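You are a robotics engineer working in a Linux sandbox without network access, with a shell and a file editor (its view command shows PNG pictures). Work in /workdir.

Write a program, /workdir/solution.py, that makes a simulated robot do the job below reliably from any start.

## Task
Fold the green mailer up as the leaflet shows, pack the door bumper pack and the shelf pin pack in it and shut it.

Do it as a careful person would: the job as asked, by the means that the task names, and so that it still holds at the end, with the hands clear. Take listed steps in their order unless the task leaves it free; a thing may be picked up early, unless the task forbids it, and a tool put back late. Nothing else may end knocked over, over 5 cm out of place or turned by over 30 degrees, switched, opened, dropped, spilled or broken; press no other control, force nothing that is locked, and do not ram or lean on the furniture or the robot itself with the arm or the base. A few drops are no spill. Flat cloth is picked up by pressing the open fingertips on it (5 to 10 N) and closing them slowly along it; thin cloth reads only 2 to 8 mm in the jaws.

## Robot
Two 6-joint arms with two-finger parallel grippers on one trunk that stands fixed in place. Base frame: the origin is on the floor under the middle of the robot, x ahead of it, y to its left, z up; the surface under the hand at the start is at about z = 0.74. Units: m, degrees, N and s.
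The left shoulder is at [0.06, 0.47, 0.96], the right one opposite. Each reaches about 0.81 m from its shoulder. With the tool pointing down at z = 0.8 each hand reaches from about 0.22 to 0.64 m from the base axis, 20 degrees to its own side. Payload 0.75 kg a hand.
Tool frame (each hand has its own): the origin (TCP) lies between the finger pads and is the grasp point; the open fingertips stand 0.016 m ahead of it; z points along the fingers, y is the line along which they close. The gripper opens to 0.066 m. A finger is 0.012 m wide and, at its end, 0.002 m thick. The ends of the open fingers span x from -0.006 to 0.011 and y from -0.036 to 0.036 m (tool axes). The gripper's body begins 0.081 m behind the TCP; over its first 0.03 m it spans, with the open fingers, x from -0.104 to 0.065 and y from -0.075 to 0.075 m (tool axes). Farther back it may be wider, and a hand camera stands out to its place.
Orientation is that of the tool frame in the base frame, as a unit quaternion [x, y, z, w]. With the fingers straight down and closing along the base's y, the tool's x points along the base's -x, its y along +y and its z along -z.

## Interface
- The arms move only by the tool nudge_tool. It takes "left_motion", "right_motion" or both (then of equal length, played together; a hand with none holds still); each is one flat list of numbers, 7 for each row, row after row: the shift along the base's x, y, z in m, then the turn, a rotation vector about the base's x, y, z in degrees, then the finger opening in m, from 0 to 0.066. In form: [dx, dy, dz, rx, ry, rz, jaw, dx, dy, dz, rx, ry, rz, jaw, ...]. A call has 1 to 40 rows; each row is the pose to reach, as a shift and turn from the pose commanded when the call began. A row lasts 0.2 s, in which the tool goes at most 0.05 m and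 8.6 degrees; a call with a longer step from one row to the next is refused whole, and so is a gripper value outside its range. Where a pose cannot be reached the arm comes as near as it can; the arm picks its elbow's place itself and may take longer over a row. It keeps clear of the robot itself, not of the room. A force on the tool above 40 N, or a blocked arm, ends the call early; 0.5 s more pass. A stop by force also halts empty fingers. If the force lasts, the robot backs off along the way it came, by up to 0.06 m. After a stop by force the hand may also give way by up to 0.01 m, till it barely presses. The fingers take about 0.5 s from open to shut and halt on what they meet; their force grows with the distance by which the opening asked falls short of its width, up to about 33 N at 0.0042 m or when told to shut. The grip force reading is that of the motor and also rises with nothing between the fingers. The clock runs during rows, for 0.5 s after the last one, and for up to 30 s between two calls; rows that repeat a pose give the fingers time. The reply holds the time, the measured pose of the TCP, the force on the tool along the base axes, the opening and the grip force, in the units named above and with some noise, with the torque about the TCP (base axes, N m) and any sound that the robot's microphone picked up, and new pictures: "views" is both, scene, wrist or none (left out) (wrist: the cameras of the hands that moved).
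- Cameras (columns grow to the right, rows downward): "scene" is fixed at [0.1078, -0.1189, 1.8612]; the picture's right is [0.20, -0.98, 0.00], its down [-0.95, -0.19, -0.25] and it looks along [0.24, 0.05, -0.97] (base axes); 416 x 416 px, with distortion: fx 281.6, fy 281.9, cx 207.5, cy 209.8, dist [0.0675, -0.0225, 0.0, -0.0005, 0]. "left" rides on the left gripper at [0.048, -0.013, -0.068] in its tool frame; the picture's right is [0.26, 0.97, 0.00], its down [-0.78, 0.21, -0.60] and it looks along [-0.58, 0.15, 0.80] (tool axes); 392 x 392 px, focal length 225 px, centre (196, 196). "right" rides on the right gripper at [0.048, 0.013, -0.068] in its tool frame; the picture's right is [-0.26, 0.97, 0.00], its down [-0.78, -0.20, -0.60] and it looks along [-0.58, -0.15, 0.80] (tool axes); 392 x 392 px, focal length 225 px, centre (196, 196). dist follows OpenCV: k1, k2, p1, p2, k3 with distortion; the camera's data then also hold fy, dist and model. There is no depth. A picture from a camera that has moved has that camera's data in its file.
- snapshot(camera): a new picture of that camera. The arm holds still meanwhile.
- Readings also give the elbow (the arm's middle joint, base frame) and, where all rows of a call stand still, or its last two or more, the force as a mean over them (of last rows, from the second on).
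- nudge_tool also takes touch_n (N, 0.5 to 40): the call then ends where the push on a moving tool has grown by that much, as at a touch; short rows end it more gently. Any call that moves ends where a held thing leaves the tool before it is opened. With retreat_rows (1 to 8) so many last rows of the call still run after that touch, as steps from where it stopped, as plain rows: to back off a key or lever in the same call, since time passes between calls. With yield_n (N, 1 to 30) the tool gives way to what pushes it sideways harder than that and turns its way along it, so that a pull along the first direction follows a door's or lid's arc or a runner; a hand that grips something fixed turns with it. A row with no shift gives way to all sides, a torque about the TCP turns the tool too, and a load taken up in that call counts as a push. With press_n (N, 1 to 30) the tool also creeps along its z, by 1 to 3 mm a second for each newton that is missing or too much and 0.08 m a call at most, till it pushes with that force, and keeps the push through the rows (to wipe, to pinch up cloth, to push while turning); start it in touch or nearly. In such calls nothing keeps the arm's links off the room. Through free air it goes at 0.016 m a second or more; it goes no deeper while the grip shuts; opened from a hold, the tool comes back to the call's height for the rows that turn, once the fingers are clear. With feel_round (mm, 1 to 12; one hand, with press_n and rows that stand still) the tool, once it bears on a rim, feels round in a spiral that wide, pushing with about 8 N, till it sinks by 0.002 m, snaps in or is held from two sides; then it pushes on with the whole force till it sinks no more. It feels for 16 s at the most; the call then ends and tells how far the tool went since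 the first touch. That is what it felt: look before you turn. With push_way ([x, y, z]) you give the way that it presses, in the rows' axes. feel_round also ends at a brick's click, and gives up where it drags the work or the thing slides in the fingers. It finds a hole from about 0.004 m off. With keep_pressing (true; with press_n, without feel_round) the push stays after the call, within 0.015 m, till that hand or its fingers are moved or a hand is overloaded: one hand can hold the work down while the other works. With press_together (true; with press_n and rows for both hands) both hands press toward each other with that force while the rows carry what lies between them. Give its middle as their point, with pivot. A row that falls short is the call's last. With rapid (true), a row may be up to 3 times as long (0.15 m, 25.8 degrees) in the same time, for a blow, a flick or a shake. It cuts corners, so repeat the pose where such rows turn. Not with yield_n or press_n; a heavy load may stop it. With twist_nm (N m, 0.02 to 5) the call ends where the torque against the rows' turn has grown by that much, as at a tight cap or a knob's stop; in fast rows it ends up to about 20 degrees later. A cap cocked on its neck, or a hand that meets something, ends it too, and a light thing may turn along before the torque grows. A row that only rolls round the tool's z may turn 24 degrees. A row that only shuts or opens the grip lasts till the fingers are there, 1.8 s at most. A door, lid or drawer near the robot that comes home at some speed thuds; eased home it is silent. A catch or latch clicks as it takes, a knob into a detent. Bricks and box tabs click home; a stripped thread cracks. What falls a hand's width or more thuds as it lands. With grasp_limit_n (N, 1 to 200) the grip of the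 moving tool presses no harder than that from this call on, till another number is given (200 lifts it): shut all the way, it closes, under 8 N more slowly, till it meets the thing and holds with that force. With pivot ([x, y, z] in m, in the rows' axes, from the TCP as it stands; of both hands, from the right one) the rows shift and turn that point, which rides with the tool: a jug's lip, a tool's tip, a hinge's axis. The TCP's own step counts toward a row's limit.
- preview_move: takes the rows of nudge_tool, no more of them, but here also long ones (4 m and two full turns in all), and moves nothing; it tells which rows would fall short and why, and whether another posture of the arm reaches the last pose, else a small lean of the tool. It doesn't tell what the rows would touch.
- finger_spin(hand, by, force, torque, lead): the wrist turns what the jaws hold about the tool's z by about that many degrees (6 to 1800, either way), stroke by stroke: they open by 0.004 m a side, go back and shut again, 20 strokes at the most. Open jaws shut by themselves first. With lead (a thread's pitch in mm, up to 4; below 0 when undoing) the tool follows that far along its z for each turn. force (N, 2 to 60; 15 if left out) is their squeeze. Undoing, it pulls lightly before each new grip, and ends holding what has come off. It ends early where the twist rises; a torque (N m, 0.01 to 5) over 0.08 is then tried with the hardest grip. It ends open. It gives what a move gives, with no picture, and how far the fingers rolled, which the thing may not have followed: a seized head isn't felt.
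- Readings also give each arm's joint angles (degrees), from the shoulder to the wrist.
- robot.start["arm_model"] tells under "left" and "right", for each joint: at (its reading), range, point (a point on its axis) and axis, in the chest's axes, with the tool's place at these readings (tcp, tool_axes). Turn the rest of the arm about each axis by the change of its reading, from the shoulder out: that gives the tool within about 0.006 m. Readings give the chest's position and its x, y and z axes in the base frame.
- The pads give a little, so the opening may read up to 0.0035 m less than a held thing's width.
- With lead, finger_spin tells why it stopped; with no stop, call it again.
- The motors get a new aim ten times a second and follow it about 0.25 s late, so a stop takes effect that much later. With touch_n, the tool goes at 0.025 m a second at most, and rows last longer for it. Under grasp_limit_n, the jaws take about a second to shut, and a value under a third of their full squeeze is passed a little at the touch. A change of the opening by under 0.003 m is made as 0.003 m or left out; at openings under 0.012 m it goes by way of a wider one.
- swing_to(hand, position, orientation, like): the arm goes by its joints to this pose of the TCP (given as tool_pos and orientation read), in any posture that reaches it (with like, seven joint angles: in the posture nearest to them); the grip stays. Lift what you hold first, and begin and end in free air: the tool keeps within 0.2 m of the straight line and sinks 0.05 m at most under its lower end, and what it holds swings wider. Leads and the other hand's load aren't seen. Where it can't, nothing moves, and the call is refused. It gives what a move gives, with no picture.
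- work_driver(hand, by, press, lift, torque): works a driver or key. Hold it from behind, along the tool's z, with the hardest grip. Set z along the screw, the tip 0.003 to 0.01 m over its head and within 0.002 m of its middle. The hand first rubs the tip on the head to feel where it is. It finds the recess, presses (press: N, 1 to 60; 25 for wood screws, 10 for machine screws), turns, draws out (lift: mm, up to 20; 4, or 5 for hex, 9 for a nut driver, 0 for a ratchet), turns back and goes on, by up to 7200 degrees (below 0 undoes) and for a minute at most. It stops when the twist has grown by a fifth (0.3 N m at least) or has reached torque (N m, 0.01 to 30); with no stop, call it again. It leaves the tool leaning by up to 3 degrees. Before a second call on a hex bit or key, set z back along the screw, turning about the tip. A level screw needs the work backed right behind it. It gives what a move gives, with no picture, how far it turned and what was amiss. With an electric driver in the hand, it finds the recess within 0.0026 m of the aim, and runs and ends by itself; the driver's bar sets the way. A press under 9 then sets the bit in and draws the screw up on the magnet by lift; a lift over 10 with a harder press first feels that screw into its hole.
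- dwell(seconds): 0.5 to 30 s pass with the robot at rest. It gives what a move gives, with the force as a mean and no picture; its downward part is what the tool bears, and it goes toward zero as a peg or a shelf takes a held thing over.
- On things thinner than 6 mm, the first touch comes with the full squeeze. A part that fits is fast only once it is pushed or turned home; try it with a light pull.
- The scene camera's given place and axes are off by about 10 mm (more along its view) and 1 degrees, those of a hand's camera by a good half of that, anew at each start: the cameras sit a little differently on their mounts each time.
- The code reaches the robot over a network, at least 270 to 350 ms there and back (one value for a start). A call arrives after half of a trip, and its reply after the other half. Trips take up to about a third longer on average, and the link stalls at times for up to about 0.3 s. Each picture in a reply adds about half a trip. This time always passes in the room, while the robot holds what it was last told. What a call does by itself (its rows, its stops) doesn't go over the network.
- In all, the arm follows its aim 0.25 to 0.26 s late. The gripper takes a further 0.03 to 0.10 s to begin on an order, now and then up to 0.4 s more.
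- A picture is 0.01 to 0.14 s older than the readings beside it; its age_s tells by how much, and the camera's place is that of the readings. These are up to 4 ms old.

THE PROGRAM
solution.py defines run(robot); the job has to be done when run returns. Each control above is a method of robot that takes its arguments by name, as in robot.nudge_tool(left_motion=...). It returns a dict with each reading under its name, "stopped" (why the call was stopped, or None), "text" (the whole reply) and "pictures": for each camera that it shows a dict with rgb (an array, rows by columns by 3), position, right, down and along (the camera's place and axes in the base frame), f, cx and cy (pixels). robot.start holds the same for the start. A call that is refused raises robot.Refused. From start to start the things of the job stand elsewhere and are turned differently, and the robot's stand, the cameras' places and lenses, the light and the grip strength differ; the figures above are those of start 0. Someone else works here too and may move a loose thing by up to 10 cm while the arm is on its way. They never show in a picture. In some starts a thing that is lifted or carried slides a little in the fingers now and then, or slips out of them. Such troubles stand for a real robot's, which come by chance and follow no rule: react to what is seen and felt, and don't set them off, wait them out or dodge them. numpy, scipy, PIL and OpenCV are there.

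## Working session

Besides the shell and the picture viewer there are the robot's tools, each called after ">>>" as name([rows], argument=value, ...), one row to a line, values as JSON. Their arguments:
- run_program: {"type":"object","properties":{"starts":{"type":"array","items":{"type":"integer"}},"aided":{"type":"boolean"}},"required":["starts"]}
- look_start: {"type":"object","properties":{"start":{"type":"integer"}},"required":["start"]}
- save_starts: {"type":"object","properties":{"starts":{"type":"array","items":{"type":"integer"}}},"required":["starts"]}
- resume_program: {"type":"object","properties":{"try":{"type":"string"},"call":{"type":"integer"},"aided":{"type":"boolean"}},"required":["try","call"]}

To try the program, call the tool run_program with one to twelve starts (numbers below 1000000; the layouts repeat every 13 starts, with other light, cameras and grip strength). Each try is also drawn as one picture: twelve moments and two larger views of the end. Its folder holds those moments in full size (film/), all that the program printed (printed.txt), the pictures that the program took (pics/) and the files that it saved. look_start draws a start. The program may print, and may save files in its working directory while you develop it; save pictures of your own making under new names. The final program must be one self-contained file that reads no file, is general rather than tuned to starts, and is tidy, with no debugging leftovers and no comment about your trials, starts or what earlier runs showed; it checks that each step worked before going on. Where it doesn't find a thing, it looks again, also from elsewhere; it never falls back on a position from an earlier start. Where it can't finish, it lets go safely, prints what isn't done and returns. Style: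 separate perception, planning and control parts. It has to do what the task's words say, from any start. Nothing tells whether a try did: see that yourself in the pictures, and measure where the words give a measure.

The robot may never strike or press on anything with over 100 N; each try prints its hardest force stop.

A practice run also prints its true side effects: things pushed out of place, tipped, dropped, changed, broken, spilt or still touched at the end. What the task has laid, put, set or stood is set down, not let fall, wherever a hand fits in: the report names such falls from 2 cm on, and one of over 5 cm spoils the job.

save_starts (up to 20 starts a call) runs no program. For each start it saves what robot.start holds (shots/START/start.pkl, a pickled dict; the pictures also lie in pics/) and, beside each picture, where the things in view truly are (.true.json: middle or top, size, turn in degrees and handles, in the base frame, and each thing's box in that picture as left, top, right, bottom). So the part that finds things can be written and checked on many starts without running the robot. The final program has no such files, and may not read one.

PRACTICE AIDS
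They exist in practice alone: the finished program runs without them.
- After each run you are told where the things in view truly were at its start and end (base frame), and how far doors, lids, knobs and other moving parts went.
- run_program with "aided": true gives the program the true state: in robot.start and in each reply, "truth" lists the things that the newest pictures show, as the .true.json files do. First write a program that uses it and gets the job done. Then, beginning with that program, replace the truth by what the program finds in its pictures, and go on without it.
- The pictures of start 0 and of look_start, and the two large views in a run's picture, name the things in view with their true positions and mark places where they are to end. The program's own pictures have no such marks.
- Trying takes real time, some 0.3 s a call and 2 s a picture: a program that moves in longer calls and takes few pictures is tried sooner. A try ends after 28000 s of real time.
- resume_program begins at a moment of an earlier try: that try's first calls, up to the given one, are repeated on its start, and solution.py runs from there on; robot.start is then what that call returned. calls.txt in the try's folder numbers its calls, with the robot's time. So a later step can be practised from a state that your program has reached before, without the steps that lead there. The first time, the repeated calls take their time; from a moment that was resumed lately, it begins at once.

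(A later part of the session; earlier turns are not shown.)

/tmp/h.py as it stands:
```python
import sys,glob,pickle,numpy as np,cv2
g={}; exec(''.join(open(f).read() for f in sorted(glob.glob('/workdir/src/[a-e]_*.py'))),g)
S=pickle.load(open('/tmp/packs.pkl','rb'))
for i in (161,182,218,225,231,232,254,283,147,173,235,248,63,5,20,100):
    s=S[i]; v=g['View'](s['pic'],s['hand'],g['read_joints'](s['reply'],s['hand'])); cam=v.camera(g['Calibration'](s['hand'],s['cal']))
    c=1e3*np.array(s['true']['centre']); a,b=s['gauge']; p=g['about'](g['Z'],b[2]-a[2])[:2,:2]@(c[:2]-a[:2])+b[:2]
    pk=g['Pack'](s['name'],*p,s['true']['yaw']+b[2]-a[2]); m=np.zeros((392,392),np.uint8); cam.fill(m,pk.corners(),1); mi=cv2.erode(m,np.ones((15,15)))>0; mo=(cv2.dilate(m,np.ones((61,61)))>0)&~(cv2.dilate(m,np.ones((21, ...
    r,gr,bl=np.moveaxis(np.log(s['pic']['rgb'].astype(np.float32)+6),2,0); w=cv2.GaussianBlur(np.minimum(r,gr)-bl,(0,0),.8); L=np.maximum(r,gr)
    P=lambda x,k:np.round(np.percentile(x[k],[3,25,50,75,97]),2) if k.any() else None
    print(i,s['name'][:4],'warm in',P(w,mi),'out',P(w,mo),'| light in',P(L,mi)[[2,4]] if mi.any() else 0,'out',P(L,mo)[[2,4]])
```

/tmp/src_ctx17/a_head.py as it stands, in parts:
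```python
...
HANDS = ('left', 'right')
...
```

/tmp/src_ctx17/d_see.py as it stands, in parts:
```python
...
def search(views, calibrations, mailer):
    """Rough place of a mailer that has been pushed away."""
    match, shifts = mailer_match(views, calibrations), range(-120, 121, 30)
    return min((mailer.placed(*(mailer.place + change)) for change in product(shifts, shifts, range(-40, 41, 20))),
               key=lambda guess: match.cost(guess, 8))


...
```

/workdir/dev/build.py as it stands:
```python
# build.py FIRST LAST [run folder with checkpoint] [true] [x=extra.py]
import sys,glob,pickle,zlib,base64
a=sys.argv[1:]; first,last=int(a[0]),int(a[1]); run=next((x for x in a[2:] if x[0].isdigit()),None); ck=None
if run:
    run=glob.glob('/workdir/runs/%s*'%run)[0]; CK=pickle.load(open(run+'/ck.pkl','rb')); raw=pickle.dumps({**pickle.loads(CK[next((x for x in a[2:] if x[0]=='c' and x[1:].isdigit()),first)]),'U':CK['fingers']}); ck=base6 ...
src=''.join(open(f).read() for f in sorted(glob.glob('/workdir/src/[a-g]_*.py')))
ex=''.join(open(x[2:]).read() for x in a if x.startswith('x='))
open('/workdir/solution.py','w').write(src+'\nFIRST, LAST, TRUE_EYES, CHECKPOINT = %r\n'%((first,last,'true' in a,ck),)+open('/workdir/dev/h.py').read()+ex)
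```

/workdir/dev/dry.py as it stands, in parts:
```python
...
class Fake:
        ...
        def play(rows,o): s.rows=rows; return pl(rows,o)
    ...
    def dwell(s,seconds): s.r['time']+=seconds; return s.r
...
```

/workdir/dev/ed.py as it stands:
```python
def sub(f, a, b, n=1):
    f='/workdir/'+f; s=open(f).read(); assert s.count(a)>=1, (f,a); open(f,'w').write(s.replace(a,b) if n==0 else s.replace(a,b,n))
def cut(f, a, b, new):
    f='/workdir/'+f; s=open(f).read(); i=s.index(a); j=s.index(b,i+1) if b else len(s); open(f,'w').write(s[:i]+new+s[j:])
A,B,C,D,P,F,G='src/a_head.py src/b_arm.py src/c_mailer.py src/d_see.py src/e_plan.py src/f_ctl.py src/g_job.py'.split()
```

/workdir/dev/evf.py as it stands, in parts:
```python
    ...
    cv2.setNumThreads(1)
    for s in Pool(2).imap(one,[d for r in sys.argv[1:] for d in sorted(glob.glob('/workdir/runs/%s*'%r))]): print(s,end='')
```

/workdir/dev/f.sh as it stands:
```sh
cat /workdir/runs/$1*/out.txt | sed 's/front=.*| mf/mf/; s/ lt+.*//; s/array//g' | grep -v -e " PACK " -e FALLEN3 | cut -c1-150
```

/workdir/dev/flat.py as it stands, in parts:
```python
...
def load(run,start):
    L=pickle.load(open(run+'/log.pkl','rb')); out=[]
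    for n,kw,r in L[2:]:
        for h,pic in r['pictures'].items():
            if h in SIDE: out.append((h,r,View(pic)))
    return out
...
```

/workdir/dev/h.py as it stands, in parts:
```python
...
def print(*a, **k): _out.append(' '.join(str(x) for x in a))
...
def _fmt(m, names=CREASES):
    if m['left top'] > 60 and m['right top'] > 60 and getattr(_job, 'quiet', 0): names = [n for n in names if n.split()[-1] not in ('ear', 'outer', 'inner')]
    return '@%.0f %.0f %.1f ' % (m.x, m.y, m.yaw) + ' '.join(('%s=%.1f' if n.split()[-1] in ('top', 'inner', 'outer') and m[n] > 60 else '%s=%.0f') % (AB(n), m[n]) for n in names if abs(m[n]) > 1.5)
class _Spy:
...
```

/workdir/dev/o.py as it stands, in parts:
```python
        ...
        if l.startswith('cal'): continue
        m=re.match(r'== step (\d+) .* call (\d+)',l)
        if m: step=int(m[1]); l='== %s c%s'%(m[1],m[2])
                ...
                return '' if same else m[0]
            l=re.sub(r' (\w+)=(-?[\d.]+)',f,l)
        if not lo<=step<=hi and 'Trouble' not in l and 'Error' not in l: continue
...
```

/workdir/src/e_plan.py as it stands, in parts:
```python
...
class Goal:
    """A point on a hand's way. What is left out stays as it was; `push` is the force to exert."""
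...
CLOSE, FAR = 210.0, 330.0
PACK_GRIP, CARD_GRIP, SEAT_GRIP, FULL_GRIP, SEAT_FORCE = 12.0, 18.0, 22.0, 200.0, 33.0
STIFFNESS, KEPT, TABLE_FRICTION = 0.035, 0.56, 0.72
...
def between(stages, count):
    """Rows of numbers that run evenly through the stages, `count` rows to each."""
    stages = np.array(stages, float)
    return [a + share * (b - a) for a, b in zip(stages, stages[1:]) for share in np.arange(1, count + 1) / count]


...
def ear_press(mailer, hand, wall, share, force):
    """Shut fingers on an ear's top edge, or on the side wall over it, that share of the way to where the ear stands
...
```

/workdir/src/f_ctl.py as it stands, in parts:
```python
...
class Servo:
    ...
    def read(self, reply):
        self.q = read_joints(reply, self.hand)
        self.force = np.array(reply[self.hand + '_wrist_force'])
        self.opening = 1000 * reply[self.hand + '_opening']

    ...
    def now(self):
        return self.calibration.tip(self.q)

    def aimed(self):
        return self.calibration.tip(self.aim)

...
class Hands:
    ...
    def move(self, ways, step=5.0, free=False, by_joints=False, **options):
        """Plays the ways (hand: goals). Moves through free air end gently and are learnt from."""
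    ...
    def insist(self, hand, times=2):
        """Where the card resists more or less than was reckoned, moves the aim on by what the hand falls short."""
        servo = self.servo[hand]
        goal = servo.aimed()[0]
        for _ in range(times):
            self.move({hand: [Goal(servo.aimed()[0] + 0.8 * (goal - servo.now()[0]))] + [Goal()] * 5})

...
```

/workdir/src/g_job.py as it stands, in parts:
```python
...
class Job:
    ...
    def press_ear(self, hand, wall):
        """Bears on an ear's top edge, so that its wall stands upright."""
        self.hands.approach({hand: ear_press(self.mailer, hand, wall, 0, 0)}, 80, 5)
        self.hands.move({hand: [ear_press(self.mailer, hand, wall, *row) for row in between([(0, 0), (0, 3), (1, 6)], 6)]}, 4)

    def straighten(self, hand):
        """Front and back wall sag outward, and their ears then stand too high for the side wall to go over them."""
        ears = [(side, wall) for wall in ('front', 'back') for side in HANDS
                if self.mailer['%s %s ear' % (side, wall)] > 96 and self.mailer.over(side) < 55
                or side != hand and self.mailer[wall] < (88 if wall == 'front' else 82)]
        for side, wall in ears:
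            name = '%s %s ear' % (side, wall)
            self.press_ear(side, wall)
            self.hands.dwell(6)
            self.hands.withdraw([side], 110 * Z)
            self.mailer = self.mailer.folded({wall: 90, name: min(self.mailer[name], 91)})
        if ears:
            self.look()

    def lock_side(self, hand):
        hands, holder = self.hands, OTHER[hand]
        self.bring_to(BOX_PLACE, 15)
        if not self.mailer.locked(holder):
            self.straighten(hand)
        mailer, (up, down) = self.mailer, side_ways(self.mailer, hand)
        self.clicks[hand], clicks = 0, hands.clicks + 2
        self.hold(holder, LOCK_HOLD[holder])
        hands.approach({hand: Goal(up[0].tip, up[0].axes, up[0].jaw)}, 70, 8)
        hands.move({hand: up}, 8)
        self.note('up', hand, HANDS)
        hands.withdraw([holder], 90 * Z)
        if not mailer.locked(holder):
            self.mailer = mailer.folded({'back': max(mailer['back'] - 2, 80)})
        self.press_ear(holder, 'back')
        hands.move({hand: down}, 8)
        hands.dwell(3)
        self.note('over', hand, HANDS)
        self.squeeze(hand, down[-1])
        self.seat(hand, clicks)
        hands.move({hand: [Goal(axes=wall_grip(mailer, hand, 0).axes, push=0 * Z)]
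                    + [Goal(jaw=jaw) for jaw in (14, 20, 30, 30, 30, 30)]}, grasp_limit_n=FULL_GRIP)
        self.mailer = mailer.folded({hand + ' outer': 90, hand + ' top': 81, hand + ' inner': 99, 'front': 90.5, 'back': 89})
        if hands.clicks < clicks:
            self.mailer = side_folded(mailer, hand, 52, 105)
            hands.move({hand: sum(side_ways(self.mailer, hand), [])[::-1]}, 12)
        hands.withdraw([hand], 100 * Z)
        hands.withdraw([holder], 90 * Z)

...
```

View /workdir/v/m.png

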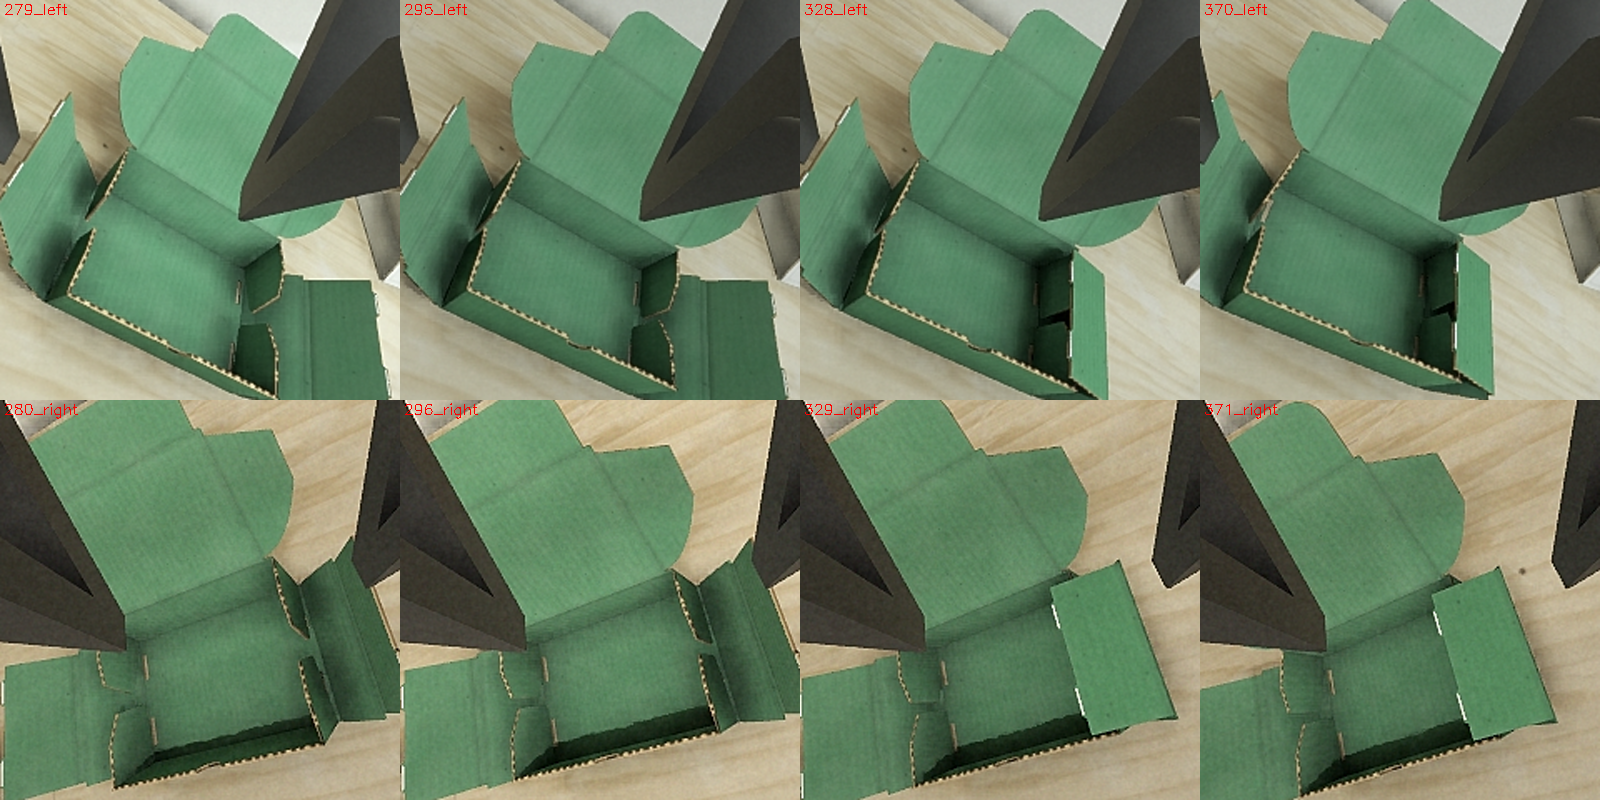

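```bash
cd /workdir; cat > dev/locks.py <<'E'
# locks.py RUNS: one line per lock attempt
import sys,glob,re
for r in [d for a in sys.argv[1:] for d in sorted(glob.glob('/workdir/runs/%s*'%a))]:
    try: L=open(r+'/out.txt').read().splitlines()
    except: continue
    step=0; cur=None; last=''
    def flush():
        if cur: print(r.split('/')[-1][:12].replace('_start','/'),*cur)
    for l in L:
        m=re.match(r'== step (\d+)',l)
        if m: step=int(m[1])
        if step not in (7,8): continue
        h='r' if step==7 else 'l'; v=dict(re.findall(r' (\w+)=(-?[\d.]+)',l)); t=l.split()[1] if len(l.split())>1 else ''
        g=lambda *k:'/'.join('%.0f'%float(v[x]) if x in v else '?' for x in k)
        if t=='up': flush(); cur=[h,'UP f/b',g('front','back'),'ears',g(h+'fe',h+'be'),'o/t/i',g(h+'o',h+'t',h+'i')]
        elif cur and t=='over': cur+=['OVER',g('front','back'),g(h+'o',h+'t',h+'i')]
        elif cur and t=='shut': cur+=['SHUT',g(h+'t',h+'i')]
        elif cur and t=='rock': cur+=[g(h+'t')]
        elif cur and 'sound' in l and 'click' in l: cur+=['C'*l.count('click')]
    flush()
E
python3 dev/locks.py 061 062 063 078 | sort -k2,2r -s | cut -c1-170
```

```text
061/51 r UP f/b 91/82 ears 93/91 o/t/i 89/74/51 OVER ?/91 89/75/80 SHUT 62/117 69 70
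061/51 r UP f/b 91/82 ears 90/89 o/t/i 88/49/82 OVER 91/? 88/59/99 SHUT 62/118 69 68
061/51 r UP f/b 89/83 ears 90/89 o/t/i 85/46/85 OVER 89/? 88/55/101 SHUT 62/118 69 71
061/51 r UP f/b 89/82 ears 89/89 o/t/i 86/47/84 OVER 89/? 88/60/99 SHUT 62/118 69 70
061/52 r UP f/b 91/84 ears 93/90 o/t/i 88/78/49 OVER 91/91 90/87/69 SHUT 67/113 CC 80
061/53 r UP f/b 91/83 ears 94/89 o/t/i 88/76/53 OVER 91/91 88/78/79 SHUT 62/118 78 78
061/53 r UP f/b 90/83 ears ?/89 o/t/i 85/50/82 OVER 90/89 88/62/95 SHUT 61/118 76 76
061/53 r UP f/b 89/84 ears ?/89 o/t/i 85/49/83 OVER 89/90 88/61/97 SHUT 61/118 76 77
061/53 r UP f/b 89/89 ears ?/90 o/t/i 90/73/106 OVER 89/90 90/73/106 SHUT 64/116 77 75
061/54 r UP f/b 91/82 ears 94/89 o/t/i 87/75/54 OVER 91/91 89/88/69 SHUT 68/112 CC 81
061/55 r UP f/b 89/84 ears 91/90 o/t/i 90/81/44 OVER ?/91 90/98/54 SHUT 74/106 CC 81
061/56 r UP f/b 91/84 ears 95/89 o/t/i 88/88/40 OVER 91/91 89/98/58 SHUT 67/113 CC 80
061/57 r UP f/b 91/83 ears 92/89 o/t/i 87/77/50 OVER 91/? 88/84/72 SHUT 67/113 78 CC 80
061/58 r UP f/b 91/86 ears 93/90 o/t/i 89/94/31 OVER 91/91 89/98/57 SHUT 63/117 CC 81
061/59 r UP f/b 90/86 ears 92/90 o/t/i 90/99/22 OVER 90/? 90/99/53 SHUT 64/116 CC
061/60 r UP f/b 90/86 ears 92/90 o/t/i 90/98/23 OVER 90/91 90/98/56 SHUT 62/118 CC
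061/61 r UP f/b 91/86 ears 92/90 o/t/i 90/98/24 OVER 91/? 90/99/54 SHUT 65/115 78 CC 80
061/62 r UP f/b 90/86 ears 91/90 o/t/i 90/97/26 OVER ?/91 90/99/55 SHUT 67/112 CC
063/27 r UP f/b 92/82 ears 93/91 o/t/i 90/52/38 OVER 91/91 88/81/76 SHUT 62/118 73 CC 80
063/53 r UP f/b 92/84 ears 94/91 o/t/i 90/53/38 OVER 91/91 88/78/79 SHUT 60/119 74 79 CC 80
063/59 r UP f/b 91/86 ears 92/91 o/t/i 90/48/43 OVER 91/? 88/80/76 SHUT 61/118 79 CC 81
063/63 r UP f/b 92/83 ears 94/91 o/t/i 90/49/41 OVER 91/91 88/78/79 SHUT 61/118 70 75 77 CC 80
063/64 r UP f/b 89/85 ears 92/91 o/t/i 90/52/39 OVER 89/91 88/78/78 SHUT 60/119 69 78 CC 80
063/65 r UP f/b 91/85 ears 90/90 o/t/i 90/48/44 OVER 91/? 88/78/78 SHUT 61/118 69 74 77 CC 80
063/66 r UP f/b 92/82 ears 94/92 o/t/i 90/50/42 OVER 91/91 89/76/82 SHUT 64/116 70 72 74 74 75
063/66 r UP f/b 91/91 ears ?/90 o/t/i 90/73/106 OVER 91/91 90/73/106 SHUT 68/112 76
063/66 r UP f/b 91/90 ears ?/90 o/t/i 90/74/106 OVER 91/91 90/74/106 SHUT 70/110 74
063/66 r UP f/b 91/90 ears ?/90 o/t/i 90/73/106 OVER 91/91 90/73/106 SHUT 67/113 75 75 76
063/67 r UP f/b 91/83 ears 90/90 o/t/i 90/70/18 OVER ?/91 89/98/56 SHUT 63/117 CC 82
063/68 r UP f/b 90/85 ears 93/91 o/t/i 90/45/46 OVER ?/91 88/78/78 SHUT 61/119 69 74 77 CC 80
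063/69 r UP f/b 90/84 ears 93/91 o/t/i 90/45/44 OVER 90/? 88/77/78 SHUT 62/118 69 74 76 79 CC 80
063/70 r UP f/b 92/85 ears 93/91 o/t/i 90/50/42 OVER 91/91 89/75/82 SHUT 62/117 70 75 78 CC 80
078/120 r UP f/b 90/84 ears 91/90 o/t/i 90/48/41 OVER 90/91 88/78/76 SHUT 62/118 69 74 76 79 CC 80
061/52 l UP f/b 91/91 ears 90/90 o/t/i 90/99/22 OVER ?/91 90/99/58 SHUT 67/113 CC
061/54 l UP f/b 91/91 ears 90/90 o/t/i 88/94/30 OVER 91/91 90/98/56 SHUT 70/110 CC
061/55 l UP f/b 88/91 ears 90/91 o/t/i 89/96/29 OVER ?/91 89/98/56 SHUT 66/114 73 CC 82
061/56 l UP f/b 91/91 ears 90/90 o/t/i 89/91/34 OVER 91/91 90/98/57 SHUT 66/114 80 CC 82
061/57 l UP f/b 91/91 ears 90/90 o/t/i 88/93/32 OVER 91/91 89/98/58 SHUT 69/111 CC 80
061/58 l UP f/b 91/91 ears 90/90 o/t/i 90/99/22 OVER 91/91 90/99/56 SHUT 64/115 CC 81
061/59 l UP f/b 90/90 ears 90/90 o/t/i 89/93/32 OVER 90/? 90/99/56 SHUT 63/117 CC 81
061/60 l UP f/b 89/91 ears 90/90 o/t/i 90/90/32 OVER 90/91 89/98/56 SHUT 64/115 CC 81
061/61 l UP f/b 91/91 ears 90/90 o/t/i 89/90/34 OVER 91/? 89/98/57 SHUT 66/114 CC
061/62 l UP f/b 90/91 ears 90/90 o/t/i 90/99/22 OVER 90/? 90/98/55 SHUT 68/112 CC
063/27 l UP f/b 91/91 ears 90/90 o/t/i 90/59/30 OVER 91/91 89/98/58 SHUT 65/115 75 CC 82
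063/53 l UP f/b 91/91 ears 90/90 o/t/i 90/72/14 OVER 91/91 89/98/57 SHUT 63/116 CC 80
063/59 l UP f/b 91/88 ears 90/90 o/t/i 90/57/33 OVER 91/? 89/98/58 SHUT 64/116 CC 80
063/63 l UP f/b 91/91 ears 90/90 o/t/i 90/54/35 OVER 91/91 89/98/59 SHUT 66/114 CC 82
063/64 l UP f/b 89/91 ears 90/90 o/t/i 90/70/18 OVER 89/91 89/98/58 SHUT 64/116 80 CC 84
063/65 l UP f/b 90/91 ears 90/90 o/t/i 90/57/33 OVER ?/91 90/99/57 SHUT 64/116 CC 81
063/66 l UP f/b 91/90 ears 90/90 o/t/i 90/74/12 CC OVER 91/90 89/98/58 SHUT 70/110 CC
063/67 l UP f/b 91/91 ears 90/90 o/t/i 90/54/34 OVER 91/91 89/98/57 SHUT 64/116 CC 80
063/68 l UP f/b 90/91 ears 90/90 o/t/i 90/73/13 OVER 90/? 90/98/57 SHUT 64/116 CC 81
063/69 l UP f/b 90/91 ears 90/90 o/t/i 90/76/12 OVER 90/? 89/98/58 SHUT 64/116 CC 81
063/70 l UP f/b 91/91 ears 90/90 o/t/i 90/58/31 OVER 91/91 89/98/59 SHUT 69/111 CC 81
078/120 l UP f/b 89/91 ears 90/90 o/t/i 90/75/12 OVER 89/91 89/98/57 SHUT 68/112 CC 82
```

```bash
cd /workdir
python3 - <<'E'
import pickle,glob,re,numpy as np
for r in sorted(glob.glob('runs/061*')+glob.glob('runs/063*')+glob.glob('runs/078*')):
    out=open(r+'/out.txt').read().splitlines(); ns=[int(l.split()[0]) for l in out if ' over @' in l][:2]
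    if not ns: continue
    L={i:x for _,_,x,i in pickle.load(open(r+'/log.pkl','rb'))}; s=r[5:]
    for n,h in zip(ns,('right','left')):
        T={}
        for k in (n-1,n): T.update({t['name'].replace('green mailer ',''):t.get('now') for t in L[k]['truth']})
        s+=' | '+' '.join(str(T.get(k)) for k in ('front wall','back wall',h+' front ear',h+' back ear',h+' outer wall',h+' wall top',h+' inner wall'))
    print(s)
E
```

```text
061_start51 | None 91.3 93.4 89.5 88.8 75.2 79.6 | 91.0 None 88.4 91.2 46.1 1.0 1.1
061_start52 | 91.2 91.2 90.1 90.1 90.0 87.0 69.0 | None 91.2 90.0 90.0 90.4 98.6 57.7
061_start53 | 91.2 91.2 None 89.5 88.3 77.5 79.3 | 89.6 89.0 88.6 83.6 32.0 1.5 15.4
061_start54 | 91.2 91.2 None 89.6 89.2 88.4 68.6 | 91.1 90.9 90.0 89.6 89.8 98.2 56.1
061_start55 | None 91.2 90.8 89.6 89.8 98.4 53.6 | None 91.2 89.5 90.3 89.0 98.0 55.9
061_start56 | 91.1 91.2 90.1 89.6 89.0 97.7 58.4 | 91.1 91.2 90.0 89.6 89.9 98.2 57.0
061_start57 | 91.2 None 89.6 89.5 88.5 83.8 72.4 | 91.1 91.2 89.6 89.6 89.2 98.1 58.5
061_start58 | 91.1 91.2 None 89.6 89.1 97.8 56.7 | 91.0 91.2 90.0 90.0 90.4 98.8 56.5
061_start59 | 90.1 None 90.0 90.0 90.4 99.3 53.3 | 90.0 None 90.0 90.0 90.4 99.1 56.2
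061_start60 | 89.5 90.7 None 89.6 89.6 98.3 55.5 | 89.5 90.9 89.5 89.5 89.0 98.0 56.5
061_start61 | 90.7 None 90.1 90.0 90.4 99.1 53.9 | 90.6 None 89.7 89.6 89.1 98.0 57.2
061_start62 | None 91.2 90.0 90.0 90.4 99.3 54.9 | 89.5 None 89.7 89.7 90.1 98.5 55.4
063_start27 | 91.2 90.9 None 89.5 88.5 80.9 76.3 | 91.1 90.9 89.5 89.5 89.0 97.7 58.4
063_start53 | 91.2 91.3 None 89.5 88.3 77.5 79.2 | 91.1 90.6 89.5 89.5 89.0 97.6 57.3
063_start59 | 90.9 None 89.7 89.5 88.3 79.5 76.0 | 90.8 None 89.5 89.7 89.0 98.0 58.0
063_start63 | 91.2 91.3 89.5 None 88.3 77.5 79.4 | 91.1 91.2 89.6 89.6 89.0 97.8 58.7
063_start64 | 89.4 91.3 89.9 89.5 88.2 77.8 77.5 | 89.3 91.2 89.8 89.6 89.1 98.1 57.6
063_start65 | 90.6 None 89.5 89.5 88.3 77.6 78.5 | None 90.6 89.8 89.9 90.2 98.6 57.2
063_start66 | 91.3 91.3 None 90.0 88.7 75.6 82.1 | 91.1 91.2 88.8 88.0 48.1 1.2 1.3
063_start67 | None 91.2 89.5 89.6 89.0 97.9 56.5 | 90.6 91.2 89.5 89.5 89.0 97.8 56.7
063_start68 | None 91.3 90.0 89.5 88.3 77.5 78.1 | 89.8 None 89.6 89.6 89.7 98.5 57.1
063_start69 | 89.9 None 90.3 89.9 88.3 77.4 78.5 | 89.8 None 89.6 89.6 89.3 98.1 58.5
063_start70 | 91.3 91.3 92.5 None 88.6 75.3 82.1 | 91.1 91.2 89.5 89.5 89.0 97.7 59.4
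078_start120 | 89.5 91.3 89.5 89.5 88.2 77.9 76.3 | 89.4 91.1 89.5 89.5 89.0 98.0 56.8
```

```bash
cd /workdir; python3 - <<'E'
exec(open('/workdir/dev/ed.py').read())
sub(G,'''        self.press_ear(holder, 'back')
        hands.move({hand: down}, 8)
        hands.dwell(3)
''','''        self.press_ear(holder, 'back')
        self.note('ear', holder, HANDS)
        self.ease(holder)
        self.note('eased', holder, HANDS)
        hands.move({hand: down}, 8)
        self.note('mid', holder, HANDS)
        hands.move({holder: [ear_press(self.mailer, holder, 'back', 1, EAR_FORCE)] + [Goal()] * 12})
''')
sub(G,'''    def straighten(self, hand):''','''    def ease(self, hand):
        """A wall that is pressed all the way in stands under the end of the side wall's top; it gets a little play."""
        servo = self.hands[hand]
        self.hands.move({hand: [Goal(np.r_[servo.aimed()[0][:2], servo.now()[0][2] + 2], push=0 * Z)] + [Goal()] * 3})
        self.note('ease', hand, HANDS)
        self.hands.insist(hand, 1)

    def straighten(self, hand):''')
sub(G,"between([(0, 0), (0, 3), (1, 6)], 6)]}, 4)","between([(0, 0), (0, 3), (1, EAR_FORCE)], 6)]}, 4)")
sub(P,"PACK_GRIP, CARD_GRIP, SEAT_GRIP, FULL_GRIP, SEAT_FORCE = 12.0, 18.0, 22.0, 200.0, 33.0","PACK_GRIP, CARD_GRIP, SEAT_GRIP, FULL_GRIP, SEAT_FORCE, EAR_FORCE = 12.0, 18.0, 22.0, 200.0, 33.0, 6.0")
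s=open('dev/locks.py').read()
s=s.replace("        elif cur and t=='over'","        elif cur and t in('ear','ease','eased','mid'): cur+=[t[-1].upper()+v.get('back','?')+('' if t!='mid' else ' '+g(h+'t',h+'i')),'z'+re.search(r'miss \\[(.*?)\\]',l)[1].split()[2]]\n        elif cur and t=='over'")
open('dev/locks.py','w').write(s)
s=open('dev/h.py').read()
s=s.replace("if n.split()[-1] in ('top', 'inner', 'outer') and m[n] > 60","if n.split()[-1] in ('top', 'inner', 'outer', 'back') and m[n] > 60")
open('dev/h.py','w').write(s)
E
python3 dev/build.py 0 7;  python3 dev/dry.py 7 q=1 | tail -3
```

```text
   125 ears>push_ears  :: r/LEAFLET 19
   126 ears>push_ears  :: r/HULL 10 r/LEAFLET 16 r/elbow5 18
dry 185 calls 744 s
```

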